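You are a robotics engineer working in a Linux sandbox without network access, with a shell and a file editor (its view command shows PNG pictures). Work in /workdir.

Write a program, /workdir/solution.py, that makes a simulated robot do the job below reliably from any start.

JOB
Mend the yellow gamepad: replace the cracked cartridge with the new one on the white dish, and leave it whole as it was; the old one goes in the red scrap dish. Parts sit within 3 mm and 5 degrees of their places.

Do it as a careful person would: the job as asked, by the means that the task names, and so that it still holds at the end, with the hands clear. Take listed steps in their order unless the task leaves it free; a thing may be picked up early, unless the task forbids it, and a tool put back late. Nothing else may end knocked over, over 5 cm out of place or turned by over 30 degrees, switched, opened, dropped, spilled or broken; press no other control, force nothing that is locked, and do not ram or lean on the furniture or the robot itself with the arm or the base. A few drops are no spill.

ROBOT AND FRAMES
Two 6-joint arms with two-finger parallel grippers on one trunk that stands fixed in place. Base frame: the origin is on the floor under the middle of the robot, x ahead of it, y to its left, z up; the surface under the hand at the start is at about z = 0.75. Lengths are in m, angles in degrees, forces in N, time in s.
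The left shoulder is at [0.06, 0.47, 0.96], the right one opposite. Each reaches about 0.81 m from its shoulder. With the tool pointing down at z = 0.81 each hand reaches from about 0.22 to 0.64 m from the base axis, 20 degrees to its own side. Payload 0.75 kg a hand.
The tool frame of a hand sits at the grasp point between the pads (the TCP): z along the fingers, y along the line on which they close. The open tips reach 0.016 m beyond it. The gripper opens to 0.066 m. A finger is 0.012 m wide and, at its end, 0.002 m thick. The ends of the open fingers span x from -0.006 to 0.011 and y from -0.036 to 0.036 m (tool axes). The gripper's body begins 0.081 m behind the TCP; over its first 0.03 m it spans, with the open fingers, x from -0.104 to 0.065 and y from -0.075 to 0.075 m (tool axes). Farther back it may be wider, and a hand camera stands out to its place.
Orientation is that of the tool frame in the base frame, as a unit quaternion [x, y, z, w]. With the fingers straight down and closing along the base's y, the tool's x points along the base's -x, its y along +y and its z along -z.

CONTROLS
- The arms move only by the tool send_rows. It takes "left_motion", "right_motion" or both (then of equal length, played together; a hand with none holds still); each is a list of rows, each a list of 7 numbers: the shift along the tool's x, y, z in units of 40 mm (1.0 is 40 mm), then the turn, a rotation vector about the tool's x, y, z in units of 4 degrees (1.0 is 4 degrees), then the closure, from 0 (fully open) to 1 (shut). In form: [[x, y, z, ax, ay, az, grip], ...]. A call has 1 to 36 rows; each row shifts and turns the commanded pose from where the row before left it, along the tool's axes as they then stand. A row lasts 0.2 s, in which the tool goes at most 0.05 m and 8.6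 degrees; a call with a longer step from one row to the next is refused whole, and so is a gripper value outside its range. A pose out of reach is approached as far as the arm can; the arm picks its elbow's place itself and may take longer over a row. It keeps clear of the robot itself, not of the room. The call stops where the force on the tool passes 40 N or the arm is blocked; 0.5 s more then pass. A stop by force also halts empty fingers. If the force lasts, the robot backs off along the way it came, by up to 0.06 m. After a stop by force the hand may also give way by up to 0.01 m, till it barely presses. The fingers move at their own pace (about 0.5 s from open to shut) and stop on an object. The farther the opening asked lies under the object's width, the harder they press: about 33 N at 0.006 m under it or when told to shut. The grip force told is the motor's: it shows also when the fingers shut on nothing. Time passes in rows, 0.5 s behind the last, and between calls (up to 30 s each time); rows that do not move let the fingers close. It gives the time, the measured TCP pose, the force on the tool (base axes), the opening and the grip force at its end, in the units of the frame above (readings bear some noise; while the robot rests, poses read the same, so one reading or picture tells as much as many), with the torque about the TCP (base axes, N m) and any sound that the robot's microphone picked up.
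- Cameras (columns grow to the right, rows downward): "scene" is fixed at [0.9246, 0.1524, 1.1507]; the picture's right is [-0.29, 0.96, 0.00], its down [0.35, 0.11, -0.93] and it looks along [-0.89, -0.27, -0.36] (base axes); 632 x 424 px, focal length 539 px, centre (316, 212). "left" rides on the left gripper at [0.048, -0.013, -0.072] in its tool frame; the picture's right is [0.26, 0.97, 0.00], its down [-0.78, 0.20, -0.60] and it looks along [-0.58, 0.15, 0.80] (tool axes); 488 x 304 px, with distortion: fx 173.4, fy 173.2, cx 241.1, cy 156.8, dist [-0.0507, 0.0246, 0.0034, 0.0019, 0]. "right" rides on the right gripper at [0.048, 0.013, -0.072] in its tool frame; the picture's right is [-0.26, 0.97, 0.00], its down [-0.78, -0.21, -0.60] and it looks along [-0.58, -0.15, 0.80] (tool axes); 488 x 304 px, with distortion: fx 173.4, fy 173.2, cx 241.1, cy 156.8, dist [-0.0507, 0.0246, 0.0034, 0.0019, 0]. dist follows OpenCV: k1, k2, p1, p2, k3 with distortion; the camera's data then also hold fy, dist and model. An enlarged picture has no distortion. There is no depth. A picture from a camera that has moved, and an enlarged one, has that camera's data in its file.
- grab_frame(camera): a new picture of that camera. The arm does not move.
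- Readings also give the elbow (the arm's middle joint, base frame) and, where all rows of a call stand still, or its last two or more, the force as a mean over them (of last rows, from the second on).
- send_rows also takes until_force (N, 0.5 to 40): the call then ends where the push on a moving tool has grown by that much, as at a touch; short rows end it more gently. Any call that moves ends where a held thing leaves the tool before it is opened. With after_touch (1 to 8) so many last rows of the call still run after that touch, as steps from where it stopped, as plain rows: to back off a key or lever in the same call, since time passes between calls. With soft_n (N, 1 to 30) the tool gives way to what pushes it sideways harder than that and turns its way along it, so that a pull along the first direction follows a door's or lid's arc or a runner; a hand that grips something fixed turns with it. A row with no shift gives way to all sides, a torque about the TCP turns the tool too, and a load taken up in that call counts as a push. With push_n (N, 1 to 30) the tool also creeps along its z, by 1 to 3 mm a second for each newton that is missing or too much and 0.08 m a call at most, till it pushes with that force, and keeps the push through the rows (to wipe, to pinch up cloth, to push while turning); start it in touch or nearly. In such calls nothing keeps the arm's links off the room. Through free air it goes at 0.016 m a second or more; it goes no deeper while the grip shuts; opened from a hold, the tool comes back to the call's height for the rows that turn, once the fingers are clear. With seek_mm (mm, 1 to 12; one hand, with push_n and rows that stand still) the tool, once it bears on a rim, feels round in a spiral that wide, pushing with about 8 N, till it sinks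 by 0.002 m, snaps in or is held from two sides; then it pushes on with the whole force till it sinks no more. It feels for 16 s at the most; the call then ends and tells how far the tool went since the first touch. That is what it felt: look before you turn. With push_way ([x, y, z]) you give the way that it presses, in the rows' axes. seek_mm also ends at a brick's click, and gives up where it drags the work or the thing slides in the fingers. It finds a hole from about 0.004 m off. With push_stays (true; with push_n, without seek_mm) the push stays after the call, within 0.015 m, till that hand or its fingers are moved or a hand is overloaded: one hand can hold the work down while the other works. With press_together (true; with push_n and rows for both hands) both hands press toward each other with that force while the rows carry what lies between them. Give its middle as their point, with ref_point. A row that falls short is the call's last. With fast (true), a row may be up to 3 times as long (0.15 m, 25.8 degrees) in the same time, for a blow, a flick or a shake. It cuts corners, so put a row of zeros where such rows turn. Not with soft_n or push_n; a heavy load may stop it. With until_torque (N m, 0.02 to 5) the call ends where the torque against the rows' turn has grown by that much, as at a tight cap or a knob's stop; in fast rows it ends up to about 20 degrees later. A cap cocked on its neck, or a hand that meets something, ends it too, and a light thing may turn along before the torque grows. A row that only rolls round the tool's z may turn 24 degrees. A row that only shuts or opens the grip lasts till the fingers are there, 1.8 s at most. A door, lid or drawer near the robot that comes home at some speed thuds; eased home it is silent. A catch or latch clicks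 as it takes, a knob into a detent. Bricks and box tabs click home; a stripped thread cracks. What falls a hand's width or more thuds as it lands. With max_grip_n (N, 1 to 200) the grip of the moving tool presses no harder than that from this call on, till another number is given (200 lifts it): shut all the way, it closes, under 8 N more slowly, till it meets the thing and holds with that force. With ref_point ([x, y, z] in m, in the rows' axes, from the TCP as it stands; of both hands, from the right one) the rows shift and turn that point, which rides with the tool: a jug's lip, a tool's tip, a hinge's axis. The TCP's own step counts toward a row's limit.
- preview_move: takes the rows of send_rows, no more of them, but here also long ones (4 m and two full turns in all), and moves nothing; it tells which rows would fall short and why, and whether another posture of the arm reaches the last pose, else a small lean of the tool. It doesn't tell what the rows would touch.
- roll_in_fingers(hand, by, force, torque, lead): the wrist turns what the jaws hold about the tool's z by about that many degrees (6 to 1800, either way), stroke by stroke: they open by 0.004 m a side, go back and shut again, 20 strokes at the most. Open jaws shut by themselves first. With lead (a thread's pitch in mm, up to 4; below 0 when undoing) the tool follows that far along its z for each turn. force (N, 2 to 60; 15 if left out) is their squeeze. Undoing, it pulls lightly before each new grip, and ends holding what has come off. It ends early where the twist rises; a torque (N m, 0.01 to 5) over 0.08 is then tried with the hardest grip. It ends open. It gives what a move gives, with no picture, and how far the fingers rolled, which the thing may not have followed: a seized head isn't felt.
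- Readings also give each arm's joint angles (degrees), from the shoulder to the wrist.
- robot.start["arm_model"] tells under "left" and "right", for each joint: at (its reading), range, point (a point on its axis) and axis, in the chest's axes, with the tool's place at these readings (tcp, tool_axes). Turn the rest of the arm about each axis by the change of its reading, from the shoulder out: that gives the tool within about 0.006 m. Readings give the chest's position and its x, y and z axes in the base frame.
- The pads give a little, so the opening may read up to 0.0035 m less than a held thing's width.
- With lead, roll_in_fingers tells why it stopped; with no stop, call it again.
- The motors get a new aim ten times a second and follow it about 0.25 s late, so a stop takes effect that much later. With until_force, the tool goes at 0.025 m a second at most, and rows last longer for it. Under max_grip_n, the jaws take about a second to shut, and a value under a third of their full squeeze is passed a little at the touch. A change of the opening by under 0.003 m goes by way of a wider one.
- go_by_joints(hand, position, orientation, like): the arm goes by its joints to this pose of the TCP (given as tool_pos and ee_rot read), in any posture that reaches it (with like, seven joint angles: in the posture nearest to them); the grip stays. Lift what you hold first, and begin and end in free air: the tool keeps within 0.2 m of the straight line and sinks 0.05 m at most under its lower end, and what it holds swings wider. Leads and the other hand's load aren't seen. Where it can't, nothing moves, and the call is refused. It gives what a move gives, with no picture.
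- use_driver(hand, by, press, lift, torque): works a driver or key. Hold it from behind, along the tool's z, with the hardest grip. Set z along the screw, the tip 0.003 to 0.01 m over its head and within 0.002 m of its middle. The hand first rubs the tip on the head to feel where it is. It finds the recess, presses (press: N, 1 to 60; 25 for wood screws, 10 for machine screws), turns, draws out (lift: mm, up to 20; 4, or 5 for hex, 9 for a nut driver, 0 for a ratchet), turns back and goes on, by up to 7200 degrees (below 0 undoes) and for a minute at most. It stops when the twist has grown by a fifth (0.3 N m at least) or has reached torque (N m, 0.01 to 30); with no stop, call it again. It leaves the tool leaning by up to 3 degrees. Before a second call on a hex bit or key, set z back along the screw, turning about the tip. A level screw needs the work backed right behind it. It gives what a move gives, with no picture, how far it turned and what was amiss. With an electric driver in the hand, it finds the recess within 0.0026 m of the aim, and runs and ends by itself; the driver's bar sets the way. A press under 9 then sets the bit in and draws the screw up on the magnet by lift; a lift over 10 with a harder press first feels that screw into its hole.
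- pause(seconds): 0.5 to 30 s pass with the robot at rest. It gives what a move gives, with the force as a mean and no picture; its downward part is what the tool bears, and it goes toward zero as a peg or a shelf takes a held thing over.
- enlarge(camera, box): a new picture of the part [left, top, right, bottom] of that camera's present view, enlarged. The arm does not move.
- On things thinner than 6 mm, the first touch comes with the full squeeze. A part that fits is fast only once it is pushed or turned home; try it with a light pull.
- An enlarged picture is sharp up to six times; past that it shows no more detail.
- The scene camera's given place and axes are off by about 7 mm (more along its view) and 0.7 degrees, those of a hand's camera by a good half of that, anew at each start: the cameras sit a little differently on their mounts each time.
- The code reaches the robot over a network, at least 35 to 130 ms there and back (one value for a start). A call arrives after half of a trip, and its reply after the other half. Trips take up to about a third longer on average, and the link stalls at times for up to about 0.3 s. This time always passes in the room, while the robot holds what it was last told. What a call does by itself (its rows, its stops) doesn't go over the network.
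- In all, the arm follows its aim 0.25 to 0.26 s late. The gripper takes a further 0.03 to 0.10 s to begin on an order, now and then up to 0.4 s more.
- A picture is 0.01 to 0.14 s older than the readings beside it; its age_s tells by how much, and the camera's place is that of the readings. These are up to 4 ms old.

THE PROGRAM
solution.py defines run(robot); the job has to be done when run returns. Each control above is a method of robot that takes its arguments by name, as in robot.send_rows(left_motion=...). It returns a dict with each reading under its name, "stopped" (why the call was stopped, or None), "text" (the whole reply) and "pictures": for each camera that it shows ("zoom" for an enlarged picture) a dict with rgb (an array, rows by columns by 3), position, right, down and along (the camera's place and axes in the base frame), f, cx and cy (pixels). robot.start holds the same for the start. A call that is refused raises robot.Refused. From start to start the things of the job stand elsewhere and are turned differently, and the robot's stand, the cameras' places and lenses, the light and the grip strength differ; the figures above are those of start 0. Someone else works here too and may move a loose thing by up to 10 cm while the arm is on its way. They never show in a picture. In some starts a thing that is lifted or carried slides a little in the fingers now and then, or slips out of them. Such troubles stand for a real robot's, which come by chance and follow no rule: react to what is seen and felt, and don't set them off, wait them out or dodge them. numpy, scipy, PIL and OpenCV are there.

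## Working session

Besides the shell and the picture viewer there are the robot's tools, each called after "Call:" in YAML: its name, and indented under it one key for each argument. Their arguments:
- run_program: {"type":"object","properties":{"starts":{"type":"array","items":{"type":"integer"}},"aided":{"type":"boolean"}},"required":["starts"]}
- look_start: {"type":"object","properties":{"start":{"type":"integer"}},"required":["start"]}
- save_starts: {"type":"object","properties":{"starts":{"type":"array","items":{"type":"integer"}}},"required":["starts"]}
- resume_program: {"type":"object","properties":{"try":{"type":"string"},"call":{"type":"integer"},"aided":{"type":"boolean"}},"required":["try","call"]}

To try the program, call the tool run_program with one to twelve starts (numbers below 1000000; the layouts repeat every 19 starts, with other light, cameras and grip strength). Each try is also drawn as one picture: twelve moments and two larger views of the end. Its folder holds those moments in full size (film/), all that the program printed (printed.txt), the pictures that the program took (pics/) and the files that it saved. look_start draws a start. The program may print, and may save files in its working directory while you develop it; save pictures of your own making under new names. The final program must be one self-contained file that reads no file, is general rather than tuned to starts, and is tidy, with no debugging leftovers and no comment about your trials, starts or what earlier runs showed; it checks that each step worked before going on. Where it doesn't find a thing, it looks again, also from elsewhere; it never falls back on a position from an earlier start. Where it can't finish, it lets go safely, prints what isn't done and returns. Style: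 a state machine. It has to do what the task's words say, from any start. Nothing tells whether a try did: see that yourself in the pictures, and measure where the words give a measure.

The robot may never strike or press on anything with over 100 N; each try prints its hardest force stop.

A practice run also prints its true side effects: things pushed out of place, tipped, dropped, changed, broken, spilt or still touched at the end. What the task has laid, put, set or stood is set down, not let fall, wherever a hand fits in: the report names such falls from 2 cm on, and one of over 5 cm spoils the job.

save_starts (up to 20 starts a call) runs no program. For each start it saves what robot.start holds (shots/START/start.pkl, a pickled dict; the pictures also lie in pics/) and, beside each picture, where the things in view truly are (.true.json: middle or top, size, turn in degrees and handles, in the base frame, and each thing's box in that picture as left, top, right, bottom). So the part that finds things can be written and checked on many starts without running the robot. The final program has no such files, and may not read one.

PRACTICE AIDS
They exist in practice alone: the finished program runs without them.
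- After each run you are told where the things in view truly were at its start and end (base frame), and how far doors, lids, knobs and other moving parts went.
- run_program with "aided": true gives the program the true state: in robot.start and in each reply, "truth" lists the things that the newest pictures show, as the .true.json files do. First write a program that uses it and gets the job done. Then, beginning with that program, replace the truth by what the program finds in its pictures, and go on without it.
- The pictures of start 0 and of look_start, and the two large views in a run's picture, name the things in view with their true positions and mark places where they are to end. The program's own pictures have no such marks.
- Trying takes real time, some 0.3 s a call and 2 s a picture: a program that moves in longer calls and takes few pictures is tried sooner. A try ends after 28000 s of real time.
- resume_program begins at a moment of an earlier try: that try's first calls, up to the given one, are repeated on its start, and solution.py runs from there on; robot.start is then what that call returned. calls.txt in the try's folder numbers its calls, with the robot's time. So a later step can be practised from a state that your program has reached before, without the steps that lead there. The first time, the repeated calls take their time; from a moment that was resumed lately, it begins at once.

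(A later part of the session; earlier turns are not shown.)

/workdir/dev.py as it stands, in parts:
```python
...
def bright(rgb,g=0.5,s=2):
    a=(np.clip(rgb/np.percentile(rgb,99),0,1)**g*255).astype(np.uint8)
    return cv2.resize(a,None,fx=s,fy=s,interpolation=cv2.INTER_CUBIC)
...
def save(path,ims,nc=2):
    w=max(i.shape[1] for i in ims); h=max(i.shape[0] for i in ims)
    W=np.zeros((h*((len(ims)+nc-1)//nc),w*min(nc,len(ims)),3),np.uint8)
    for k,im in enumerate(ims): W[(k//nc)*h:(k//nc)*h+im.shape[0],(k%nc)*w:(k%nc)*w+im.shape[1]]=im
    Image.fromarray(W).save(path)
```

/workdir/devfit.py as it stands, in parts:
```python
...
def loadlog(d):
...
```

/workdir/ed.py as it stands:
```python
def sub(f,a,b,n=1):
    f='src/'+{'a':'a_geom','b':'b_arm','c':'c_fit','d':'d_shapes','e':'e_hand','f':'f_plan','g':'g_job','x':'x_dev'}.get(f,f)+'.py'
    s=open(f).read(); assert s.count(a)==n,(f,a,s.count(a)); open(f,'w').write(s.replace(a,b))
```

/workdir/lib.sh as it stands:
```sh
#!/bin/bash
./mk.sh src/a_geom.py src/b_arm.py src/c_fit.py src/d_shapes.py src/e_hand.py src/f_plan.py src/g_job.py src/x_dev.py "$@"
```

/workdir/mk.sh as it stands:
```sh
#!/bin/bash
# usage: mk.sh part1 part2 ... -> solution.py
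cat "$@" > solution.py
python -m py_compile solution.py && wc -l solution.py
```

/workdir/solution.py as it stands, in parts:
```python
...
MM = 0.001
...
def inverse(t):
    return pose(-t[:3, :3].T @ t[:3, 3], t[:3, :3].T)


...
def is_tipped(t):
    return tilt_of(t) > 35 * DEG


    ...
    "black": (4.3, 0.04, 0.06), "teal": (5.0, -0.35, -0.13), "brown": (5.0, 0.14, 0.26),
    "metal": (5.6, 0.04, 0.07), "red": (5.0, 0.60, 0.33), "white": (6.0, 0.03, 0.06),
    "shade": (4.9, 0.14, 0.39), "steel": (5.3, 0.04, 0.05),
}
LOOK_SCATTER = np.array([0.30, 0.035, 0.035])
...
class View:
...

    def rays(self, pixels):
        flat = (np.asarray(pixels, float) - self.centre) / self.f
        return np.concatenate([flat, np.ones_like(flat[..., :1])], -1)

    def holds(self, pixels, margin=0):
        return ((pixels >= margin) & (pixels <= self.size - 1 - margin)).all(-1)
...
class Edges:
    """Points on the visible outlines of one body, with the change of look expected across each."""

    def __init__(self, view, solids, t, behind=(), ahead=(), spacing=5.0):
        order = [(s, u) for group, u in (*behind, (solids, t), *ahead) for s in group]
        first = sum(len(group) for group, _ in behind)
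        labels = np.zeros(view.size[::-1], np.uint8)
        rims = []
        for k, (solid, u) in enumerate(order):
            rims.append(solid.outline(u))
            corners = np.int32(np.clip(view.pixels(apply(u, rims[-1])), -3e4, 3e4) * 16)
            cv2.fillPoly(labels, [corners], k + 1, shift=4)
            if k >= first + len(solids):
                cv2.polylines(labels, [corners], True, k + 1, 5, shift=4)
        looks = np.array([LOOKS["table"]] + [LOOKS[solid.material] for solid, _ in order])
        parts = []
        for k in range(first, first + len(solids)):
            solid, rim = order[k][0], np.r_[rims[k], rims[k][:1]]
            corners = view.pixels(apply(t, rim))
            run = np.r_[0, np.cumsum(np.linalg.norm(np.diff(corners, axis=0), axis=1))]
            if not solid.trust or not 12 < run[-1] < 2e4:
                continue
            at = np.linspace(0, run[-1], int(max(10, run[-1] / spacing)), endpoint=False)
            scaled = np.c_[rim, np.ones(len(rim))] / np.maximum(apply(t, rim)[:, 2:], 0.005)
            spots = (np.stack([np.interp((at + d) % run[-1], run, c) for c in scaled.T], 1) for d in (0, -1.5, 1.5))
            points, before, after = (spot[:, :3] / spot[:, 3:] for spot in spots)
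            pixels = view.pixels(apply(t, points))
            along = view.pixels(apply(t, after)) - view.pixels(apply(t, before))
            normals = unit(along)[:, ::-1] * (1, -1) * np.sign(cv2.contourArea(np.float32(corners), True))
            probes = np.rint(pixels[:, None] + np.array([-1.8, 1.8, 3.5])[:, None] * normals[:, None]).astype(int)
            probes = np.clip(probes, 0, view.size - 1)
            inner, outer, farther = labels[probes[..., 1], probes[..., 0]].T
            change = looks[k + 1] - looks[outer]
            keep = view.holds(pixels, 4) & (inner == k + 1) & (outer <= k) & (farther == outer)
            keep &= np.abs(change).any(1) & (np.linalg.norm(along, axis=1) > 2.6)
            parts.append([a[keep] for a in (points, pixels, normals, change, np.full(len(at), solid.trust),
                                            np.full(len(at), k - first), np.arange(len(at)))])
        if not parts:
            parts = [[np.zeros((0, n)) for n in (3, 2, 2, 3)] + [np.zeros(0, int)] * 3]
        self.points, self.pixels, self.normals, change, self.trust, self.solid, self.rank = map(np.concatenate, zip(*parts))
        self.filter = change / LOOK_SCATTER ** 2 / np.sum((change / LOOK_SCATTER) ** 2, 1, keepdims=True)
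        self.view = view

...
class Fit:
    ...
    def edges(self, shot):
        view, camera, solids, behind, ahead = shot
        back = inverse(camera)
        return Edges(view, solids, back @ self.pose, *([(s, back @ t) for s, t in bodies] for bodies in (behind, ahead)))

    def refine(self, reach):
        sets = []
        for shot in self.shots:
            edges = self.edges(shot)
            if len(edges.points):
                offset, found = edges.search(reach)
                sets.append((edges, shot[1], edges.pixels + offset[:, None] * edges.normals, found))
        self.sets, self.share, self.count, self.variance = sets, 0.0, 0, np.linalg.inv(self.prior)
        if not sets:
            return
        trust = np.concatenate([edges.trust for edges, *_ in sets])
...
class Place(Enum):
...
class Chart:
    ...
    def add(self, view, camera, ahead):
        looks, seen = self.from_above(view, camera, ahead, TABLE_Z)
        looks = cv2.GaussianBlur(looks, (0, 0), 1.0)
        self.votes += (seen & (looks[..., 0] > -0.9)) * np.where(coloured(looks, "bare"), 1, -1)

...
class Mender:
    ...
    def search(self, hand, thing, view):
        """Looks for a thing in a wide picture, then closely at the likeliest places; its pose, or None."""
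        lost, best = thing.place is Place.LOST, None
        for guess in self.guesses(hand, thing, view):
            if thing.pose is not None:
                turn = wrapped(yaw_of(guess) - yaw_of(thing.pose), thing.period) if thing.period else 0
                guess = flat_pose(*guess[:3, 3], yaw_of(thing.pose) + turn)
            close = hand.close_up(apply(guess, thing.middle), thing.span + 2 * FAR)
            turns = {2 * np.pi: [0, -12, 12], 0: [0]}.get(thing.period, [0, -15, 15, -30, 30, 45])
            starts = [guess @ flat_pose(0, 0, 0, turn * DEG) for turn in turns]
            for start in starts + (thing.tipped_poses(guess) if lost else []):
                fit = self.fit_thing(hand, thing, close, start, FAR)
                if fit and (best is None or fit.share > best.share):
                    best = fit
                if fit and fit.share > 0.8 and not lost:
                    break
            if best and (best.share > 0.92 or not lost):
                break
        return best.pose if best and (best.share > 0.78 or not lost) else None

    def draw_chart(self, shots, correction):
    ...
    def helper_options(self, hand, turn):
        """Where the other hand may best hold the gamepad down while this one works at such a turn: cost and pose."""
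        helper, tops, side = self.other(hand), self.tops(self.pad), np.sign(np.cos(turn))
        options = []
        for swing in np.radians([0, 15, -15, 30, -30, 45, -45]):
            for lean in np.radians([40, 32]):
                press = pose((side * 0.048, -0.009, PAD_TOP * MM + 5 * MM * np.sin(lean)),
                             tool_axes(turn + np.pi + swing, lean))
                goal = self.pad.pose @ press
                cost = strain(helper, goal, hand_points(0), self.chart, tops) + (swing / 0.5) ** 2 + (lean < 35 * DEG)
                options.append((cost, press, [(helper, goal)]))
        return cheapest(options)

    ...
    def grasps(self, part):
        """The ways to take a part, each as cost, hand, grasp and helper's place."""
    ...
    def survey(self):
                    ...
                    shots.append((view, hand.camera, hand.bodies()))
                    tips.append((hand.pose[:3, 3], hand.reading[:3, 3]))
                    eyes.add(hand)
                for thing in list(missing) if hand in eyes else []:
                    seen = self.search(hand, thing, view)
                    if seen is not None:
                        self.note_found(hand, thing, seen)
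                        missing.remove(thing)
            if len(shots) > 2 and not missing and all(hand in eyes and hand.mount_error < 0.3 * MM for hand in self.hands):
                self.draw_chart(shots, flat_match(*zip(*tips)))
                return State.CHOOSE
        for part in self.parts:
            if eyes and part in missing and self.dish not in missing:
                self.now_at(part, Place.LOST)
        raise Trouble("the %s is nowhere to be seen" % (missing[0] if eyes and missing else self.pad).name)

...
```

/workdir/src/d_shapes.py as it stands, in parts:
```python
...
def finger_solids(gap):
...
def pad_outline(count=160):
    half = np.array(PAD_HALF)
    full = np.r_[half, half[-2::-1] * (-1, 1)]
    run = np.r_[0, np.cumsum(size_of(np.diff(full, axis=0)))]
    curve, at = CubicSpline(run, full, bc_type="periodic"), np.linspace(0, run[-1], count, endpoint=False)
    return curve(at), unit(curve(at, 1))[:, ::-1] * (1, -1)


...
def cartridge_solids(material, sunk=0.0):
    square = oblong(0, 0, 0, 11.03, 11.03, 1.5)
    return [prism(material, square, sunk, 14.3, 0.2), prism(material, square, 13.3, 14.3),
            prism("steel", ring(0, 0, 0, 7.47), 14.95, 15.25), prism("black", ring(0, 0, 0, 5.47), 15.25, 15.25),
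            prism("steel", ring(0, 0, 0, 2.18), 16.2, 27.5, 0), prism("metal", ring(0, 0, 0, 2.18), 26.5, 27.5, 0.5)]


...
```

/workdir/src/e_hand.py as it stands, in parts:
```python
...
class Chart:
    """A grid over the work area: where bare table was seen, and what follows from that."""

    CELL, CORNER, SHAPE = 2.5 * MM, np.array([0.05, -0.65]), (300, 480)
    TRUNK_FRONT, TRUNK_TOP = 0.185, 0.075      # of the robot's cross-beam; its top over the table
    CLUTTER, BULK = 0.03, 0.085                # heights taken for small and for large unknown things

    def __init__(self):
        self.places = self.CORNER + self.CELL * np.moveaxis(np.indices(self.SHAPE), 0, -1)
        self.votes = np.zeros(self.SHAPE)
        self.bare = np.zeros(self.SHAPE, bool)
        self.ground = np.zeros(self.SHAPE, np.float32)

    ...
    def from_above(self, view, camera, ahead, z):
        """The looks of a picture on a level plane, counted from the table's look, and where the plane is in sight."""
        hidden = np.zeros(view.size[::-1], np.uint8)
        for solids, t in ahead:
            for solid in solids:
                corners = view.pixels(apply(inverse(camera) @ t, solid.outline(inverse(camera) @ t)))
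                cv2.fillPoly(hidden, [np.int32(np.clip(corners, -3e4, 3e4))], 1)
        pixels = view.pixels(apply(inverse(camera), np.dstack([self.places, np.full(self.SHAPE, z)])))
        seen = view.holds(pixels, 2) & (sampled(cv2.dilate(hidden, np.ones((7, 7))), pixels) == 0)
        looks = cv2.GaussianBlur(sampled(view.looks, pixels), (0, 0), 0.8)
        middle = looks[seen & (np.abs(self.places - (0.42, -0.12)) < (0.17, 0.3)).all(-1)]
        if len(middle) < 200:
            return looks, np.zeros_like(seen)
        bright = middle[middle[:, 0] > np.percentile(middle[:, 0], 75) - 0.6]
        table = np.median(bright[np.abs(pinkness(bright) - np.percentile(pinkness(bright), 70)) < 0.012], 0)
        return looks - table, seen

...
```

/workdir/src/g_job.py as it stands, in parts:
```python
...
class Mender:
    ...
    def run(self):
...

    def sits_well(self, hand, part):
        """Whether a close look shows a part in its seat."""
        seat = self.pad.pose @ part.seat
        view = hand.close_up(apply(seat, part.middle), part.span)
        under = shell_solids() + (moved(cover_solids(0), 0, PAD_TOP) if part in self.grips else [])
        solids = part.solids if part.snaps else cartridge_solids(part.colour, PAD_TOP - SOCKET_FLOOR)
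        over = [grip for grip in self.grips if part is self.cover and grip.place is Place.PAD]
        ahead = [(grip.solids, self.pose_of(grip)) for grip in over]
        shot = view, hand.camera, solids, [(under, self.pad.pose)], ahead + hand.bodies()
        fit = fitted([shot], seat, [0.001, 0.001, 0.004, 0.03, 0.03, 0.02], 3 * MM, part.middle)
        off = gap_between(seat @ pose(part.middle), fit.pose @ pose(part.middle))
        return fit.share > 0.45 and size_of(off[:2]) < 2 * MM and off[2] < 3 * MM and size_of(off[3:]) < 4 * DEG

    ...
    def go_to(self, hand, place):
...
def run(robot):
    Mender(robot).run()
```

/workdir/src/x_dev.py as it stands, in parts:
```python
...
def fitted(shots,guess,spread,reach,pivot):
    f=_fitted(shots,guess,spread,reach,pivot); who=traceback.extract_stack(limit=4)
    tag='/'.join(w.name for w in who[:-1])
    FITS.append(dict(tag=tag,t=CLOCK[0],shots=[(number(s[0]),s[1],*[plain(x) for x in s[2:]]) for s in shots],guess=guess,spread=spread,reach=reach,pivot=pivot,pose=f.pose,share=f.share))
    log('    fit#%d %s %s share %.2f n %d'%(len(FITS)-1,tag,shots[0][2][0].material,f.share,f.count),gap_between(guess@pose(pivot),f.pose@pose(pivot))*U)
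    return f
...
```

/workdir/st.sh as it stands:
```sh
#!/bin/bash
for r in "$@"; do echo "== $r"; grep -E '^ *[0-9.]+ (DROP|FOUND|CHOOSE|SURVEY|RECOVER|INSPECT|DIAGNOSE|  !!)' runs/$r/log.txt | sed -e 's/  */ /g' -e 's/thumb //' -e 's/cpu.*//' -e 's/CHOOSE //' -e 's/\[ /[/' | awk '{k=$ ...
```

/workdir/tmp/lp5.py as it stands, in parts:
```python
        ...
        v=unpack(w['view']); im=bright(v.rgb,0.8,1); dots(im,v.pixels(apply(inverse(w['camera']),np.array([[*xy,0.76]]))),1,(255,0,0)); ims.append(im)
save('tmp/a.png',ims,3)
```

Call:
run_program:
  starts: [209,205,208]

```text
start 209: the program ran to its end; ended at 612 s after 501 calls; force stops 0; side effects: none; picture: runs/048_start209/film.png
truly, at the start (base frame, m): yellow gamepad middle [0.339, -0.07, 0.765], turned -104.0 degrees; cartridge middle [0.444, -0.012, 0.764], turned 92.0 degrees; stick cover middle [0.344, -0.072, 0.781], turned -104.0 degrees; thumb grip middle [0.349, -0.05, 0.796], turned -104.0 degrees; thumb grip middle [0.339, -0.093, 0.796], turned -104.0 degrees; red scrap dish top [0.394, 0.109, 0.754], turned -167.0 degrees; white dish middle [0.448, -0.088, 0.754], turned -90.0 degrees; service card middle [0.519, -0.125, 0.79], turned -90.0 degrees; red scrap dish middle [0.394, 0.109, 0.758], turned -167.0 degrees; cordless soldering iron middle [0.578, -0.233, 0.762], turned -90.0 degrees; soldering tray middle [0.615, -0.24, 0.757], turned -90.0 degrees
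truly, at the end (base frame, m): yellow gamepad middle [0.332, -0.075, 0.765], turned -103.0 degrees; cartridge middle [0.342, -0.055, 0.783], turned -103.0 degrees; cartridge middle [0.333, -0.097, 0.783], turned 77.0 degrees; stick cover middle [0.338, -0.076, 0.781], turned -103.0 degrees; thumb grip middle [0.343, -0.054, 0.796], turned -97.0 degrees; thumb grip middle [0.333, -0.097, 0.796], turned -92.0 degrees; cracked cartridge middle [0.397, 0.107, 0.768], turned -122.0 degrees; red scrap dish top [0.394, 0.109, 0.754], turned -167.0 degrees; iron's power key middle [0.578, -0.234, 0.772], slid to -0.0 (shut 0.0, open 0.002); red scrap dish middle [0.394, 0.109, 0.758], turned -167.0 degrees; service card middle [0.519, -0.125, 0.79], turned -90.0 degrees; cordless soldering iron middle [0.578, -0.233, 0.762], turned -90.0 degrees; white dish middle [0.448, -0.088, 0.754], turned -90.0 degrees; soldering tray middle [0.615, -0.24, 0.757], turned -90.0 degrees; green circuit board middle [0.642, -0.29, 0.756], turned -90.0 degrees; kitchen scale tare button middle [0.574, -0.035, 0.769], slid to -0.0 (shut 0.0, open 0.002)
truly, parts that move: iron's power key slides from 0 (shut) to 2 (open) mm: -0 at the start, -0 to -0 on the way, -0 at the end; kitchen scale tare button slides from 0 (shut) to 2 (open) mm: -0 at the start, -0 to -0 on the way, -0 at the end; curing drawer slides from 0 (shut) to 92 (open) mm: 0 at the start, 0 to 0 on the way, 0 at the end
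drop thumb grip 87 [-134.3  -59.3   41.7]
Trouble in LAY: dropped
drop cover 224 [109.7  87.5  59.3]
Trouble in LAY: dropped
drop cracked cartridge 306 [-146.4   11.7   46. ]
Trouble in LAY: dropped
t 612.1 cpu 151 fits 1113

start 205: the program ran to its end; ended at 883 s after 657 calls; force stops 0; side effects: none; picture: runs/048_start205/film.png
truly, at the start (base frame, m): yellow gamepad middle [0.277, 0.034, 0.765], turned -113.0 degrees; cartridge middle [0.445, 0.041, 0.764], turned 55.0 degrees; stick cover middle [0.282, 0.032, 0.781], turned -113.0 degrees; thumb grip middle [0.291, 0.053, 0.796], turned -113.0 degrees; thumb grip middle [0.274, 0.012, 0.796], turned -113.0 degrees; red scrap dish top [0.415, 0.122, 0.754], turned -90.0 degrees; white dish middle [0.398, -0.038, 0.754], turned -90.0 degrees; service card middle [0.469, -0.075, 0.79], turned -90.0 degrees; kitchen scale tare button middle [0.524, 0.015, 0.769], slid to -0.0 (shut 0.0, open 0.002); cordless soldering iron middle [0.528, -0.183, 0.762], turned -90.0 degrees; iron's power key middle [0.528, -0.184, 0.772], slid to -0.0 (shut 0.0, open 0.002); red scrap dish middle [0.415, 0.122, 0.758], turned -90.0 degrees; soldering tray middle [0.565, -0.19, 0.757], turned -90.0 degrees; kitchen scale middle [0.61, 0.07, 0.759], turned -90.0 degrees; green circuit board middle [0.592, -0.24, 0.756], turned -90.0 degrees; solder reel middle [0.679, -0.128, 0.762], turned -130.0 degrees
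truly, at the end (base frame, m): yellow gamepad middle [0.276, 0.034, 0.765], turned -114.0 degrees; cartridge middle [0.289, 0.052, 0.783], turned -114.0 degrees; cartridge middle [0.272, 0.012, 0.783], turned 67.0 degrees; stick cover middle [0.281, 0.032, 0.781], turned -114.0 degrees; thumb grip middle [0.272, 0.012, 0.796], turned 57.0 degrees; thumb grip middle [0.29, 0.052, 0.796], turned -104.0 degrees; cracked cartridge middle [0.416, 0.119, 0.768], turned -120.0 degrees; red scrap dish top [0.415, 0.122, 0.754], turned -90.0 degrees; iron's power key middle [0.528, -0.184, 0.772], slid to -0.0 (shut 0.0, open 0.002); red scrap dish middle [0.415, 0.122, 0.758], turned -90.0 degrees; cordless soldering iron middle [0.528, -0.183, 0.762], turned -90.0 degrees; green circuit board middle [0.592, -0.24, 0.756], turned -90.0 degrees; soldering tray middle [0.565, -0.19, 0.757], turned -90.0 degrees; service card middle [0.469, -0.075, 0.79], turned -90.0 degrees; white dish middle [0.398, -0.038, 0.754], turned -90.0 degrees; thumb stick middle [0.526, -0.62, 0.782], turned to -0.0 degrees (shut 0.0, open 20.0)
truly, parts that move: kitchen scale tare button slides from 0 (shut) to 2 (open) mm: -0 at the start, -0 to -0 on the way, -0 at the end; iron's power key slides from 0 (shut) to 2 (open) mm: -0 at the start, -0 to -0 on the way, -0 at the end; thumb stick turns from 0 (shut) to 20 (open) degrees: -0 at the start, -0 to -0 on the way, -0 at the end; ribbon cable turns from 0 (shut) to 50 (open) degrees: 0.1 at the start, 0.1 to 0.1 on the way, 0.1 at the end; ribbon loop turns from 0 (shut) to 50 (open) degrees: -0 at the start, -0 to -0 on the way, -0 at the end
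drop thumb grip 88 [-143.7   23.    35.8]
Trouble in LAY: dropped
Trouble in LAY: something is in the left hand's way
Trouble in LAY: something is in the left hand's way
drop thumb grip 483 [-63.5  94.1  36.9]
Trouble in LAY: dropped
drop cover 697 [ 5.8  4.8 64.8]
Trouble in SEAT: dropped
t 883.3 cpu 183 fits 1251

start 208: the program ran to its end; ended at 580 s after 457 calls; force stops 0; side effects: none; picture: runs/048_start208/film.png
truly, at the start (base frame, m): yellow gamepad middle [0.381, 0.025, 0.765], turned -107.0 degrees; cartridge middle [0.456, -0.202, 0.764], turned 77.0 degrees; stick cover middle [0.386, 0.023, 0.781], turned -107.0 degrees; thumb grip middle [0.393, 0.044, 0.796], turned -107.0 degrees; thumb grip middle [0.38, 0.002, 0.796], turned -107.0 degrees; red scrap dish top [0.515, 0.072, 0.754], turned -90.0 degrees; white dish middle [0.498, -0.088, 0.754], turned -90.0 degrees; service card middle [0.569, -0.125, 0.79], turned -90.0 degrees; red scrap dish middle [0.515, 0.072, 0.758], turned -90.0 degrees; cordless soldering iron middle [0.628, -0.233, 0.762], turned -90.0 degrees; kitchen scale tare button middle [0.624, -0.035, 0.769], slid to -0.0 (shut 0.0, open 0.002); soldering tray middle [0.665, -0.24, 0.757], turned -90.0 degrees; green circuit board middle [0.692, -0.29, 0.756], turned -90.0 degrees
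truly, at the end (base frame, m): yellow gamepad middle [0.379, 0.018, 0.765], turned -107.0 degrees; cartridge middle [0.391, 0.037, 0.783], turned -107.0 degrees; cartridge middle [0.378, -0.005, 0.783], turned 73.0 degrees; stick cover middle [0.384, 0.016, 0.781], turned -107.0 degrees; thumb grip middle [0.391, 0.037, 0.796], turned -105.0 degrees; thumb grip middle [0.378, -0.005, 0.796], turned -118.0 degrees; cracked cartridge middle [0.518, 0.07, 0.768], turned -105.0 degrees; red scrap dish top [0.515, 0.072, 0.754], turned -90.0 degrees; iron's power key middle [0.628, -0.234, 0.772], slid to -0.0 (shut 0.0, open 0.002); service card middle [0.569, -0.125, 0.79], turned -90.0 degrees; white dish middle [0.498, -0.088, 0.754], turned -90.0 degrees; cordless soldering iron middle [0.628, -0.233, 0.762], turned -90.0 degrees; red scrap dish middle [0.515, 0.072, 0.758], turned -90.0 degrees; soldering tray middle [0.665, -0.24, 0.757], turned -90.0 degrees
truly, parts that move: kitchen scale tare button slides from 0 (shut) to 2 (open) mm: -0 at the start, -0 to -0 on the way, -0 at the end; iron's power key slides from 0 (shut) to 2 (open) mm: -0 at the start, -0 to -0 on the way, -0 at the end; curing drawer slides from 0 (shut) to 92 (open) mm: 0 at the start, 0 to 0 on the way, 0 at the end
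drop thumb grip 86 [-49.9 150.7  37.6]
Trouble in LAY: dropped
drop cover 246 [167.5  41.6  44. ]
Trouble in LAY: dropped
t 579.7 cpu 88 fits 476
```

```bash
cd /workdir && N=70 ./st.sh 048_start205 | cut -c1-130; cat lg.sh
```

```text
== 048_start205
 0.0 SURVEY 
 42.1 grip TABLE left turn 0 lean 28 to [330. 150. 750.] -112 helper 
 87.8 DROP grip at 0.49 in pad frame [-143.7 23. 35.8]
 87.8 !! Trouble dropped
 87.8 RECOVER grip left
 90.6 SURVEY grip left
 96.1 FOUND new cartridge TABLE [-77.5 145.3 -2.2] tilt 0
 115.7 FOUND grip ASTRAY [-163.9 -9.6 19.3] tilt 179
 128.0 grip TABLE left turn -3 lean 28 to [490. 150. 766.3] -1 
 165.3 SURVEY grip left
 171.4 FOUND new cartridge TABLE [-77.1 145.6 -1.4] tilt 1
 190.0 FOUND grip ASTRAY [-134.3 -1. 7.3] tilt 91
 200.8 grip TABLE left turn 179 lean -81 to [370. -130. 754.7] -35 
 215.3 FOUND grip ASTRAY [-94.1 -72.5 3.1] tilt 90
 215.3 !! Moved 
 215.3 grip TABLE left turn -179 lean -80 to [330. 150. 754.5] -138 
 240.1 !! Trouble something is in the left hand's way
 240.1 RECOVER grip left
 242.8 SURVEY grip left
 252.0 FOUND new cartridge TABLE [-78.1 145.5 -2.1] tilt 1
 305.1 grip TABLE left turn -179 lean -80 to [330. 150. 755.1] -165 
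 318.0 !! Trouble something is in the left hand's way
 318.0 RECOVER grip left
 320.7 SURVEY grip left
 329.8 FOUND new cartridge TABLE [-78.3 145.3 -2.4] tilt 1
 382.6 grip TABLE left turn -179 lean -80 to [330. 150. 755.1] -165 
 397.0 SURVEY grip left
 407.0 FOUND new cartridge TABLE [-78. 145.5 -1.9] tilt 1
 429.5 FOUND grip TABLE [-130.1 -10.4 -0.3] tilt 1
 436.6 grip TABLE left turn 0 lean 28 to [390. 50. 750.] -112 helper 
 482.7 DROP grip at 0.76 in pad frame [-63.5 94.1 36.9]
 482.7 !! Trouble dropped
 482.7 RECOVER grip left
 485.7 SURVEY grip left
 492.1 FOUND grip ASTRAY [-73.9 84.2 7.1] tilt 87
 492.1 FOUND new cartridge TABLE [-75.9 145. -1.8] tilt 0
 513.3 FOUND grip TABLE [-128.5 -10.5 -0.3] tilt 1
 520.5 grip TABLE left turn -179 lean -59 to [490. 150. 753.9] 31 
 524.0 FOUND grip TABLE [-84.7 84.2 -0.6] tilt 1
 524.0 !! Moved 
 524.0 cover TABLE left turn 0 lean 20 to [310. -110. 750.] -83 helper 
 594.8 DIAGNOSE cracked cartridge left
 599.5 cracked cartridge DISH left turn 0 lean 28 to [416.1 123.3 754. ] -119 
 627.9 new cartridge PAD left turn 90 lean 10 to [275.7 10.9 769.5] -113 
 669.7 cover PAD left turn 0 lean 20 to [284.3 31.1 776.5] -113 
 697.3 DROP cover at 0.90 in pad frame [5.8 4.8 64.8]
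 697.3 !! Trouble dropped
 697.3 RECOVER cover left
 700.1 SURVEY cover left
 705.4 FOUND grip ASTRAY [-74. 84.8 6.7] tilt 87
 705.4 FOUND cover ASTRAY [0.9 -1.7 28.1] tilt 7
 723.0 FOUND grip TABLE [-129.8 -9.2 0.3] tilt 0
 729.2 grip TABLE left turn 179 lean -52 to [330. -90. 754.] -42 
 732.7 FOUND grip TABLE [-86. 86.8 1.9] tilt 9
 732.7 !! Moved 
 732.7 cover PAD left turn 0 lean 28 to [284.8 30.2 776.5] -112 helper 
 798.9 grip PAD left turn 165 lean 10 to [276.5 9.8 787.5] -112 
 866.2 INSPECT grip left
#!/bin/bash
# lg.sh RUN_start from to [all]
awk -v a=$2 -v b=$3 '$1>=a && $1<=b' runs/$1/log.txt | sed -e 's/  */ /g' -e 's/\[ /[/g' -e 's/\/fit_thing//' -e 's/share //' -e 's/array//g' | cut -c1-170 | if [ -z "$4" ]; then grep -v ' go d'; else cat; fi
```

```bash
cd /workdir && ./lg.sh 048_start205 215 243 all | tail -28; ./lg.sh 048_start205 382 398 all | tail -16; ./lg.sh 048_start205 705 706 | grep -E "black|FOUND|likely" | head -50
```

```text
 215.3 fit#445 look/search black 0.27 n 17 [16. 6.2 25.7 7.9 -1.1 -2. ]
 215.3 fit#446 look/search black 0.27 n 18 [-3.5 -2.7 -4. -5.2 -2.4 -18. ]
 215.3 fit#447 look/search black 0.57 n 36 [-5.8 -2.2 -9. 0.5 -4.5 17.9]
 215.3 fit#448 look/search black 0.48 n 30 [-7.1 -1.9 -10.5 4.8 -2.9 1.3]
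 215.3 FOUND thumb grip ASTRAY [-94.1 -72.5 3.1] tilt 90
 215.3 !! Moved 
 215.3 CHOOSE thumb grip TABLE left turn -179 lean -80 to [330. 150. 754.5] -138 cpu 0.3
 215.3 TAKE thumb grip left
 219.2 l go d [-82.3 -8.8 0.7] err [0.2 0.2 1.1] F [-0.4 0.5 -0.5] gap 33.0 w44
 219.9 fit#449 take/look black 0.86 n 63 [0.8 5.9 -6.5 0.2 -2.9 -0.4]
 222.1 l go d [0.7 5.7 -40.8] err [-0. -0.5 -0.1] F [-1.1 1.3 -1.6] gap 33.0 w36
 222.1 fit#450 take/look black 0.92 n 85 [1.4 -0.3 -0.4 -0.3 -0.7 0.5]
 223.6 l go d [1.4 0.2 -4.3] err [0.2 0. -0. ] F [-0.4 2.5 -1. ] gap 33.0 w35
 225.3 l go d [-0.2 -0. -18. ] err [-1.3 0.3 -0.4] F [0.4 -0.8 -0.9] gap 33.0 w32
 225.3 fit#451 take/look black 0.83 n 93 [0.7 0.3 0.8 -1.2 -0.4 0.1]
 227.1 l go d [2. -0.2 1.3] err [-0.7 0.4 0. ] F [-0.3 0.6 -1.3] gap 33.0 w30
 229.9 l GO d [0. 0. 12.] err [1.1 -3.2 0.6] F [-0.6 -0.1 -1.1] gap 17.7 w32
 229.9 CHOOSE thumb grip TABLE left turn -179 lean -80 to [330. 150. 755.1] -165 cpu 0.2
 229.9 LAY thumb grip left
 233.9 l go d [29.5 49.5 34. ] err [1.1 1.2 -1.8] F [-0.1 0.1 -0.9] gap 17.7 w86
 233.9 ZONE False seen 1.00 light [-97.8 8.2 15.4] pink [-2.2 3.5 5.7]
 236.2 l go d [44.1 -48.2 1.8] err [1.1 0. -0.3] F [-3.6 2.7 1.2] gap 17.7 w94
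 238.2 l go d [-1.1 -0. -30.7] err [1.6 -0.8 4.3] F [-0.2 0.9 6. ] gap 17.7 w92
 240.1 l GO d [-1.6 0.8 -10.3] err [3.6 -1.4 9.5] F [3.3 0.9 15.4] gap 17.7 w92
 240.1 !! Trouble something is in the left hand's way
 240.1 RECOVER thumb grip left
 242.8 l GO d [0. 0. 30.] err [-1.4 0.9 -4.6] F [1.2 -0.7 -1.9] gap 17.7 w94
 242.8 SURVEY thumb grip left
 382.6 r go d [109.9 -81.6 20. ] err [1.3 -0.9 1.5] F [2.3 0.2 0.5] gap 66.0 w79
 382.6 CHOOSE thumb grip TABLE left turn -179 lean -80 to [330. 150. 755.1] -165 cpu 0.2
 382.6 LAY thumb grip left
 389.2 l go d [51.7 -70.1 -223. ] err [-0. 1.6 -5.3] F [-1.7 2. 0.9] gap 17.7 w93
 391.4 l go d [0. -1.6 -25.7] err [1.1 0.4 2.1] F [2.9 0.8 3.2] gap 17.7 w91
 393.1 l GO d [-1.1 -0.4 -8.1] err [6. 0.7 5.4] F [1.6 1.2 7.7] gap 17.7 w91
 397.0 l GO d [0. 0. 40.] err [-1.6 1. -4.5] F [-0.2 -0.3 -0.1] gap 32.6 w94
 397.0 SURVEY thumb grip left
 705.4 likely gamepad [([305., 25., -68.])]
 705.4 likely gamepad [([283., 37., -113.])]
 705.4 likely scrap dish []
 705.4 likely thumb grip [([382., 75., 0.]), ([305., -25., 0.]), ([505., 40., 0.])]
 705.4 likely thumb grip [([283., 47., 0.]), ([270., 0., 0.]), ([242., 12., 0.])]
 705.4 fit#1016 survey/search black 0.95 n 38 [-1.4 1.1 -1.4 0.4 -0.6 0. ]
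 705.4 fit#1017 survey/search black 0.98 n 41 [-1.5 2.7 -2.9 2.6 0.1 9.8]
 705.4 fit#1018 survey/search black 0.95 n 40 [-1.5 2.7 -2.9 2.6 0.3 -34.9]
 705.4 fit#1019 survey/search black 0.38 n 17 [-3.2 -3.4 0.4 -0.2 -2.3 1.5]
 705.4 fit#1020 survey/search black 0.82 n 33 [-1.2 -2. -2.9 0.2 0.3 51.8]
 705.4 fit#1021 survey/search black 0.88 n 35 [-1.2 -1.2 -3.6 1. 0.1 7.9]
 705.4 fit#1022 survey/search black 0.85 n 34 [-1.2 -0.9 -3.9 2.1 0.3 -36.1]
 705.4 fit#1023 survey/search black 0.39 n 17 [0.5 -4.3 1.2 -0.3 -3.9 1.3]
 705.4 fit#1024 survey/search black 0.98 n 41 [-1.5 2.8 -3. 2.9 -0.2 54.4]
 705.4 fit#1025 survey/search black 0.83 n 35 [-1.1 -1.5 -3.3 -0.6 0. -4.2]
 705.4 FOUND thumb grip ASTRAY [-74. 84.8 6.7] tilt 87
 705.4 likely thumb grip [([240., 35., 0.]), ([305., -25., 0.]), ([505., 40., 0.])]
 705.4 likely thumb grip [([283., 50., 0.]), ([270., 0., 0.]), ([242., 12., 0.])]
 705.4 fit#1026 survey/search black 0.22 n 8 [18.4 -10.1 -3.7 0.1 0.2 -0. ]
 705.4 fit#1027 survey/search black 0.27 n 10 [8.8 -10.9 -3.1 0.1 -0.1 2.7]
 705.4 fit#1028 survey/search black 0.27 n 10 [22. -14.2 -4.5 -2.4 0.3 -28.4]
 705.4 fit#1029 survey/search black 0.23 n 9 [20.4 -15.2 -4.4 -0.4 -0.9 0.7]
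 705.4 fit#1030 survey/search black 0.11 n 4 [9.6 -16.2 -5.2 -0.7 1.7 1.7]
 705.4 fit#1031 survey/search black 0.27 n 10 [23. -11. -3.8 -1. 0.2 8. ]
 705.4 fit#1032 survey/search black 0.26 n 10 [22.8 -10.8 -4.1 -1.5 0.4 -35.2]
 705.4 fit#1033 survey/search black 0.17 n 7 [17.8 -12.2 -3.9 0.1 0.3 -5.9]
 705.4 fit#1034 survey/search black 0.19 n 7 [0.2 -2.2 -2. -0.6 1.3 3. ]
 705.4 fit#1035 survey/search black 0.18 n 7 [19.8 -13.4 -4.8 0.1 0.8 -1.3]
 705.4 fit#1036 survey/search black 0.19 n 7 [-5.7 -7.7 -1.1 0.1 -0.6 -0. ]
 705.4 fit#1037 survey/search black 0.28 n 11 [-5.1 -5.3 0.9 -1.4 0.9 -4.3]
 705.4 fit#1038 survey/search black 0.22 n 8 [-8.9 -0.2 -1.5 0.2 0.3 8.3]
 705.4 fit#1039 survey/search black 0.22 n 9 [-1.5 -5.6 -1.2 1. 1.1 -11. ]
 705.4 fit#1040 survey/search black 0.26 n 10 [-8. 0.2 1.1 -0.5 1.1 -0.3]
 705.4 fit#1041 survey/search black 0.25 n 10 [-3.2 -1.4 0.5 -1.9 0.8 1.3]
 705.4 fit#1042 survey/search black 0.15 n 6 [-9.9 2.1 0.2 -0.3 -0.3 5.6]
 705.4 fit#1043 survey/search black 0.14 n 6 [-20. -6.8 -0.4 -0.2 -1.8 19.6]
 705.4 fit#1044 survey/search black 0.21 n 8 [-10.3 -1.5 0.3 0. 0.1 8.6]
 705.4 fit#1045 survey/search black 0.22 n 8 [-12.6 10.4 2.5 -1.8 1.8 -5.6]
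 705.4 fit#1046 survey/search black 0.18 n 8 [0.5 -0.7 -0. -1.2 -11.1 0.1]
 705.4 fit#1047 survey/search black 0.22 n 10 [2.9 -3.9 -1.1 -0.4 0. -8.1]
 705.4 fit#1048 survey/search black 0.19 n 9 [-2.2 5.9 0.8 -0.3 -0.1 6.5]
 705.4 fit#1049 survey/search black 0.16 n 8 [4. 4.7 0.8 -0.9 -1.5 -10.1]
 705.4 fit#1050 survey/search black 0.25 n 12 [3.8 0.1 -0. 0.6 -1.7 -4.3]
 705.4 fit#1051 survey/search black 0.24 n 11 [5.4 -0.8 -0.2 -0.4 0.2 -10.2]
 705.4 fit#1052 survey/search black 0.24 n 11 [0.1 -4.4 3.3 -0.3 0.3 -15.3]
 705.4 fit#1053 survey/search black 0.15 n 8 [0.2 9. 1.6 -0.4 -0.8 -1.5]
 705.4 fit#1054 survey/search black 0.23 n 11 [0.5 -0.8 -1.2 0.6 -2.2 -5.9]
 705.4 fit#1055 survey/search black 0.26 n 12 [0.4 -7.2 1.7 0.4 -10.6 1.7]
 705.4 fit#1056 survey/search black 0.21 n 9 [-2.1 4.5 1. 0.9 0.2 -0. ]
 705.4 fit#1057 survey/search black 0.28 n 11 [-4.8 0.2 1.3 -2. 0.8 3.8]
```

```bash
cd /workdir && cat > tmp/cc.py <<'E'
import sys; sys.path.insert(0,'.')
from devfit import *
ims=[]
for r in ('044_start202','044_start203','048_start208'):
    L=loadlog(r); k=0
    for i,f in enumerate(L['fits']):
        m=f['shots'][0][2][0]['material']
        if (m=='teal' and 'take' in f['tag'] and f['share']>0.7 and k<3) or ('sits_well' in f['tag'] and m=='teal'):
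            k+=1; im=bright(f['shots'][0][0]['rgb'],0.7,1); cv2.putText(im,'%s %d'%(r,i),(2,14),0,0.5,(0,255,0),1); ims.append(im)
save('tmp/a.png',ims[:12],3)
E
python tmp/cc.py; ls runs/048_start208 | head -20
```

```text
calls.txt
film
film.png
log.pkl
log.txt
pics
printed.txt
solution.py
```

View /workdir/tmp/a.png

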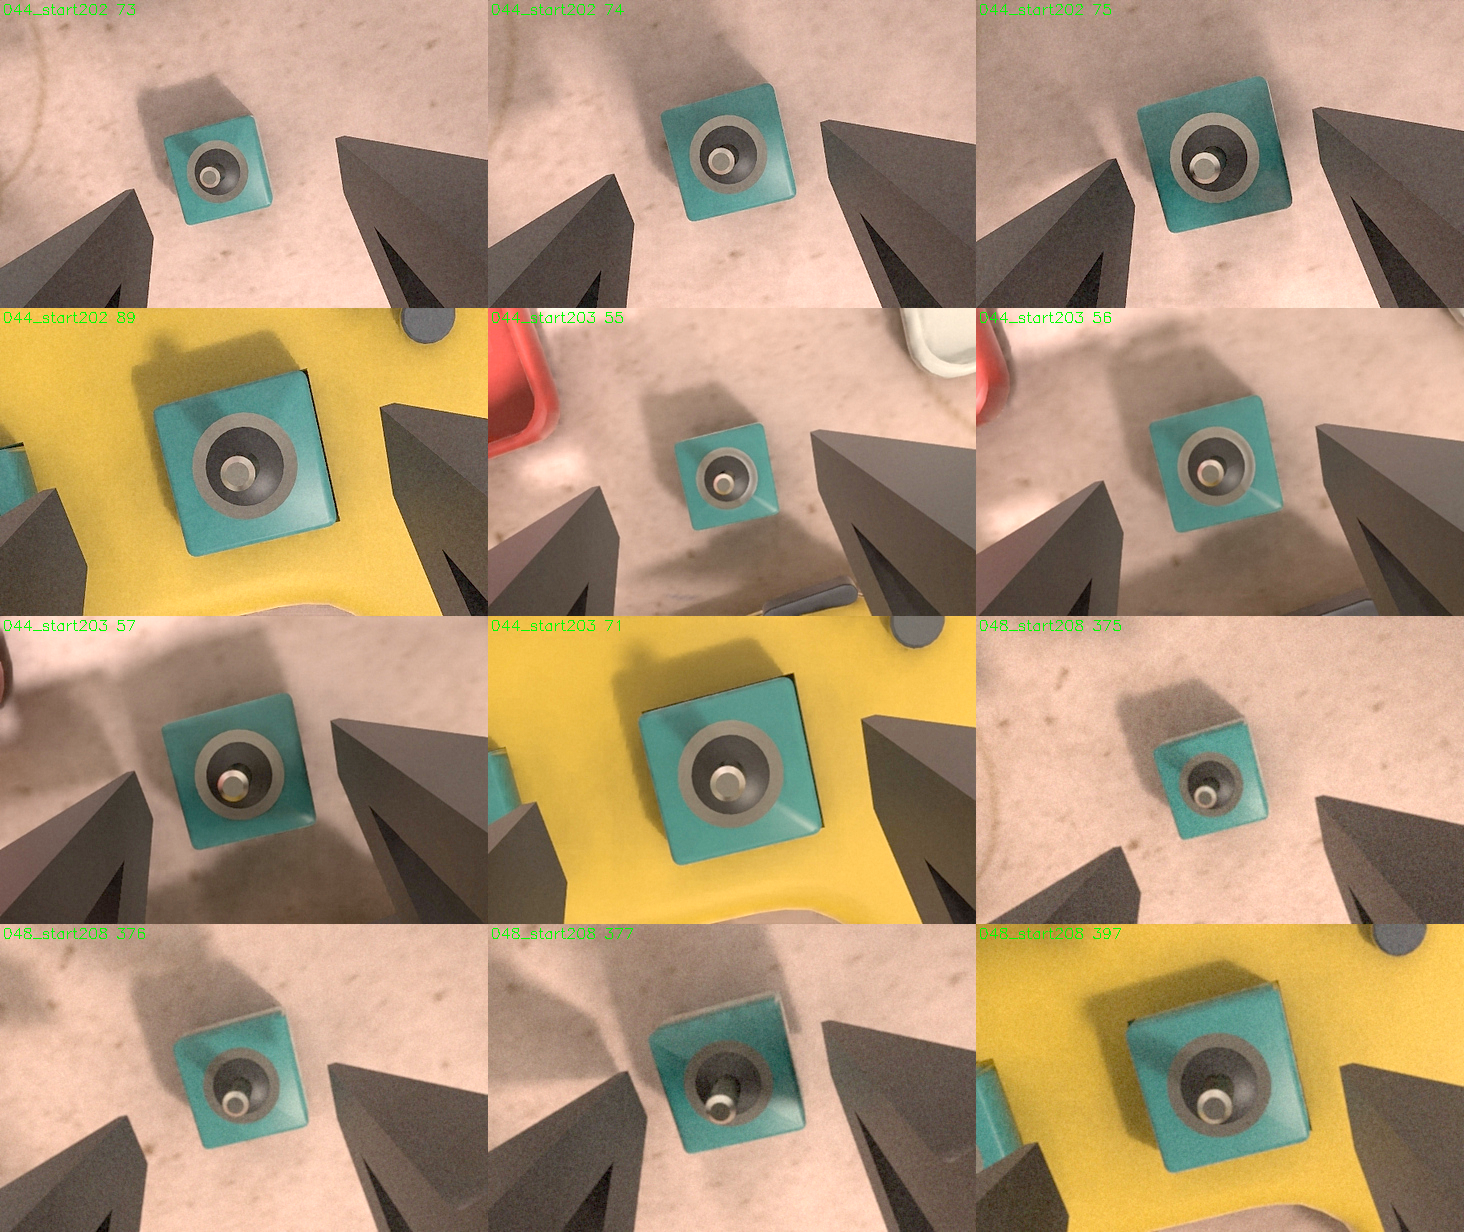

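```bash
cd /workdir && python - <<'E'
from ed import sub
sub('g','''        lost, best = thing.place is Place.LOST, None
''','''        lost = thing.place is Place.LOST
        best, merit = None, 0.72 if lost else 0
''')
sub('g','''                if fit and (best is None or fit.share > best.share):
                    best = fit
                if fit and fit.share > 0.8 and not lost:
                    break
            if best and (best.share > 0.92 or not lost):
                break
        return best.pose if best and (best.share > 0.78 or not lost) else None
''','''                doubt = 0.06 * is_tipped(start)
                if fit and fit.share - doubt > merit:
                    best, merit = fit.pose, fit.share - doubt
                if merit > 0.8 and not lost:
                    break
            if merit > (0.88 if lost else 0):
                break
        return best
''')
E
./mk.sh src/[a-g]_*.py; awk 'length>120{print FILENAME": "FNR": "length}' src/[a-g]_*.py; python -m pyflakes solution.py 2>&1 | head; python - <<'E'
import re,ast
s=open('/workdir/solution.py').read(); t=ast.parse(s)
names=set()
for n in ast.walk(t):
    if isinstance(n,(ast.FunctionDef,ast.ClassDef)): names.add(n.name)
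    if isinstance(n,ast.Attribute) and isinstance(n.ctx,ast.Store): names.add(n.attr)
    if isinstance(n,ast.Name) and isinstance(n.ctx,ast.Store): names.add(n.id)
    if isinstance(n,ast.arg): names.add(n.arg)
loads=set()
for n in ast.walk(t):
    if isinstance(n,ast.Attribute) and isinstance(n.ctx,ast.Load): loads.add(n.attr)
    if isinstance(n,ast.Name) and isinstance(n.ctx,ast.Load): loads.add(n.id)
print(sorted(names-loads))
for f in ast.walk(t):
    if isinstance(f,ast.FunctionDef):
        st={n.id for n in ast.walk(f) if isinstance(n,ast.Name) and isinstance(n.ctx,ast.Store)}|{a.arg for a in f.args.args}
        ld={n.id for n in ast.walk(f) if isinstance(n,ast.Name) and isinstance(n.ctx,ast.Load)}
        u=st-ld-{'_','self'}
        if u: print(f.name,u)
for m in ("table","yellow","grey","black","teal","brown","metal","red","white","shade","steel"): print(m,s.count('"%s"'%m),end='; ')
E
grep -n "self.sets\|self.errors\|self.good\|self.solid\b\|\.rank\|edges.solid" solution.py
```

```text
1750 solution.py
src/c_fit.py: 121: 124
src/c_fit.py: 191: 121
src/g_job.py: 446: 121
src/g_job.py: 487: 123
python3.13: No module named pyflakes
['_', 'rank', 'rays']
table 2; yellow 5; grey 7; black 10; teal 6; brown 4; metal 2; red 5; white 1; shade 2; steel 3; 485:        self.points, self.pixels, self.normals, change, self.trust, self.solid, self.rank = map(np.concatenate, zip(*parts))
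564:        self.sets, self.share, self.count, self.variance = sets, 0.0, 0, np.linalg.inv(self.prior)
584:        self.errors = errors - rows @ step
585:        self.good = found & (np.abs(self.errors) < 1.5)
586:        self.solid = np.concatenate([edges.solid for edges, *_ in sets])
587:        self.count = int(self.good.sum())
588:        self.share = float(trust @ self.good / trust.sum())
```

```bash
cd /workdir && python - <<'E'
from ed import sub
sub('g','best, merit = None, 0.72 if lost else 0','best, merit = None, 0.75 if lost else 0')
sub('g','doubt = 0.06 * is_tipped(start)','doubt = 0.05 * is_tipped(start)')
sub('g','if merit > (0.88 if lost else 0):','if merit > (0.9 if lost else 0):')
sub('c','''    def rays(self, pixels):
        flat = (np.asarray(pixels, float) - self.centre) / self.f
        return np.concatenate([flat, np.ones_like(flat[..., :1])], -1)

''','')
sub('c','''    "metal": (5.6, 0.04, 0.07), "red": (5.0, 0.60, 0.33), "white": (6.0, 0.03, 0.06),
    "shade": (4.9, 0.14, 0.39), "steel": (5.3, 0.04, 0.05),
''','''    "metal": (5.6, 0.04, 0.07), "steel": (5.3, 0.04, 0.05), "red": (5.0, 0.60, 0.33), "shade": (4.9, 0.14, 0.39),
''')
sub('c','''            parts.append([a[keep] for a in (points, pixels, normals, change, np.full(len(at), solid.trust),
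                                            np.full(len(at), k - first), np.arange(len(at)))])
        if not parts:
            parts = [[np.zeros((0, n)) for n in (3, 2, 2, 3)] + [np.zeros(0, int)] * 3]
        self.points, self.pixels, self.normals, change, self.trust, self.solid, self.rank = map(np.concatenate, zip(*parts))
''','''            parts.append([a[keep] for a in (points, pixels, normals, change, np.full(len(at), solid.trust))])
        self.points, self.pixels, self.normals, change, self.trust = map(np.concatenate, zip(*parts))
''')
sub('c','''        parts = []
        for k in range(first''','''        parts = [[np.zeros((0, n)) for n in (3, 2, 2, 3)] + [np.zeros(0)]]
        for k in range(first''')
sub('c','''        back = inverse(camera)
        return Edges(view, solids, back @ self.pose, *([(s, back @ t) for s, t in bodies] for bodies in (behind, ahead)))
''','''        back = inverse(camera)
        behind, ahead = ([(s, back @ t) for s, t in bodies] for bodies in (behind, ahead))
        return Edges(view, solids, back @ self.pose, behind, ahead)
''')
sub('c','''    def refine(self, reach):
        sets = []''','''    def refine(self, reach):
        """Finds the edges within so many pixels of the outlines, and moves the body onto them."""
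        sets = []''')
sub('c','''self.sets, self.share, self.count, self.variance = sets, 0.0, 0,''','''self.share, self.count, self.variance = 0.0, 0,''')
sub('c','''        self.errors = errors - rows @ step
        self.good = found & (np.abs(self.errors) < 1.5)
        self.solid = np.concatenate([edges.solid for edges, *_ in sets])
        self.count = int(self.good.sum())
        self.share = float(trust @ self.good / trust.sum())
''','''        good = found & (np.abs(errors - rows @ step) < 1.5)
        self.count, self.share = int(good.sum()), float(trust @ good / trust.sum())
''')
sub('c','''    def __init__(self, view, solids, t, behind=(), ahead=(), spacing=5.0):''','''    SPACING = 5.0      # pixels

    def __init__(self, view, solids, t, behind, ahead):''')
sub('c','run[-1] / spacing','run[-1] / self.SPACING')
sub('g','''        options = []
        for cost, hand, grasp, helper in [(0, self.hand, inverse(self.hand.hold), None)] if laden else self.grasps(part):
''','''        grasps = [(0, self.hand, inverse(self.hand.hold), None)] if laden else self.grasps(part)
        options = []
        for cost, hand, grasp, helper in grasps:
''')
sub('g','''            if len(shots) > 2 and not missing and all(hand in eyes and hand.mount_error < 0.3 * MM for hand in self.hands):
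''','''            ready = all(hand in eyes and hand.mount_error < 0.3 * MM for hand in self.hands)
            if ready and len(shots) > 2 and not missing:
''')
sub('e','''        middle = looks[seen & (np.abs(self.places - (0.42, -0.12)) < (0.17, 0.3)).all(-1)]
''','''        middle = looks[seen & (np.abs(self.places - self.MIDDLE) < self.MIDDLE_HALF).all(-1)]
''')
sub('e','''    TRUNK_FRONT, TRUNK_TOP''','''    MIDDLE, MIDDLE_HALF = (0.42, -0.12), (0.17, 0.3)      # the stretch that gives the table's look
    TRUNK_FRONT, TRUNK_TOP''')
E
sed -n '/^class Chart/,/def __init__/p' src/e_hand.py; ./mk.sh src/[a-g]_*.py; awk 'length>120{print FILENAME": "FNR": "length}' src/[a-g]_*.py; python - <<'E'
import ast
t=ast.parse(open('/workdir/solution.py').read())
print([ (f.name,f.end_lineno-f.lineno) for f in ast.walk(t) if isinstance(f,ast.FunctionDef) and not ast.get_docstring(f) and f.end_lineno-f.lineno>3])
E
```

```text
class Chart:
    """A grid over the work area: where bare table was seen, and what follows from that."""

    CELL, CORNER, SHAPE = 2.5 * MM, np.array([0.05, -0.65]), (300, 480)
    MIDDLE, MIDDLE_HALF = (0.42, -0.12), (0.17, 0.3)      # the stretch that gives the table's look
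    TRUNK_FRONT, TRUNK_TOP = 0.185, 0.075      # of the robot's cross-beam; its top over the table
    CLUTTER, BULK = 0.03, 0.085                # heights taken for small and for large unknown things

    def __init__(self):
1746 solution.py
[('pose', 5), ('oblong', 4), ('finger_solids', 7), ('pad_outline', 5), ('cartridge_solids', 4), ('cover_solids', 4), ('grip_solids', 5), ('__init__', 8), ('__init__', 9), ('__init__', 10), ('outline', 5), ('__init__', 35), ('__init__', 15), ('edges', 4), ('__init__', 4), ('__init__', 4), ('__init__', 6), ('__init__', 4), ('__init__', 12), ('run', 18), ('go_to', 7)]
```

```bash
cd /workdir && python - <<'E'
from ed import sub
sub('g','''    def go_to(self, hand, place):
''','''    def go_to(self, hand, place):
        """Goes to one of the places high over the table, unless the hand is about there."""
''')
sub('g','''    def run(self):
''','''    def run(self):
        """Steps from state to state; a trouble leads to RECOVER, and too many of them to GIVE_UP."""
''')
sub('d','''def finger_solids(gap):
''','''def finger_solids(gap):
    """Both fingers, in the hand's frame."""
''')
sub('d','''def pad_outline(count=160):
''','''def pad_outline(count=160):
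    """Points on the gamepad's outline, and the outward direction at each."""
''')
sub('d','''def cartridge_solids(material, sunk=0.0):
''','''def cartridge_solids(material, sunk=0.0):
    """A cartridge with its shaft, less the height by which it is sunk in a socket."""
''')
sub('e','''    MIDDLE, MIDDLE_HALF = (0.42, -0.12), (0.17, 0.3)      # the stretch that gives the table's look
    TRUNK_FRONT, TRUNK_TOP = 0.185, 0.075      # of the robot's cross-beam; its top over the table
    CLUTTER, BULK = 0.03, 0.085                # heights taken for small and for large unknown things
''','''    MIDDLE, MIDDLE_HALF = (0.42, -0.12), (0.17, 0.3)      # the stretch that gives the table's look
    TRUNK_FRONT, TRUNK_TOP = 0.185, 0.075                 # of the robot's cross-beam; its top over the table
    CLUTTER, BULK = 0.03, 0.085                           # heights taken for small and for large unknown things
''')
E
./lib.sh
```

```text
1827 solution.py
```

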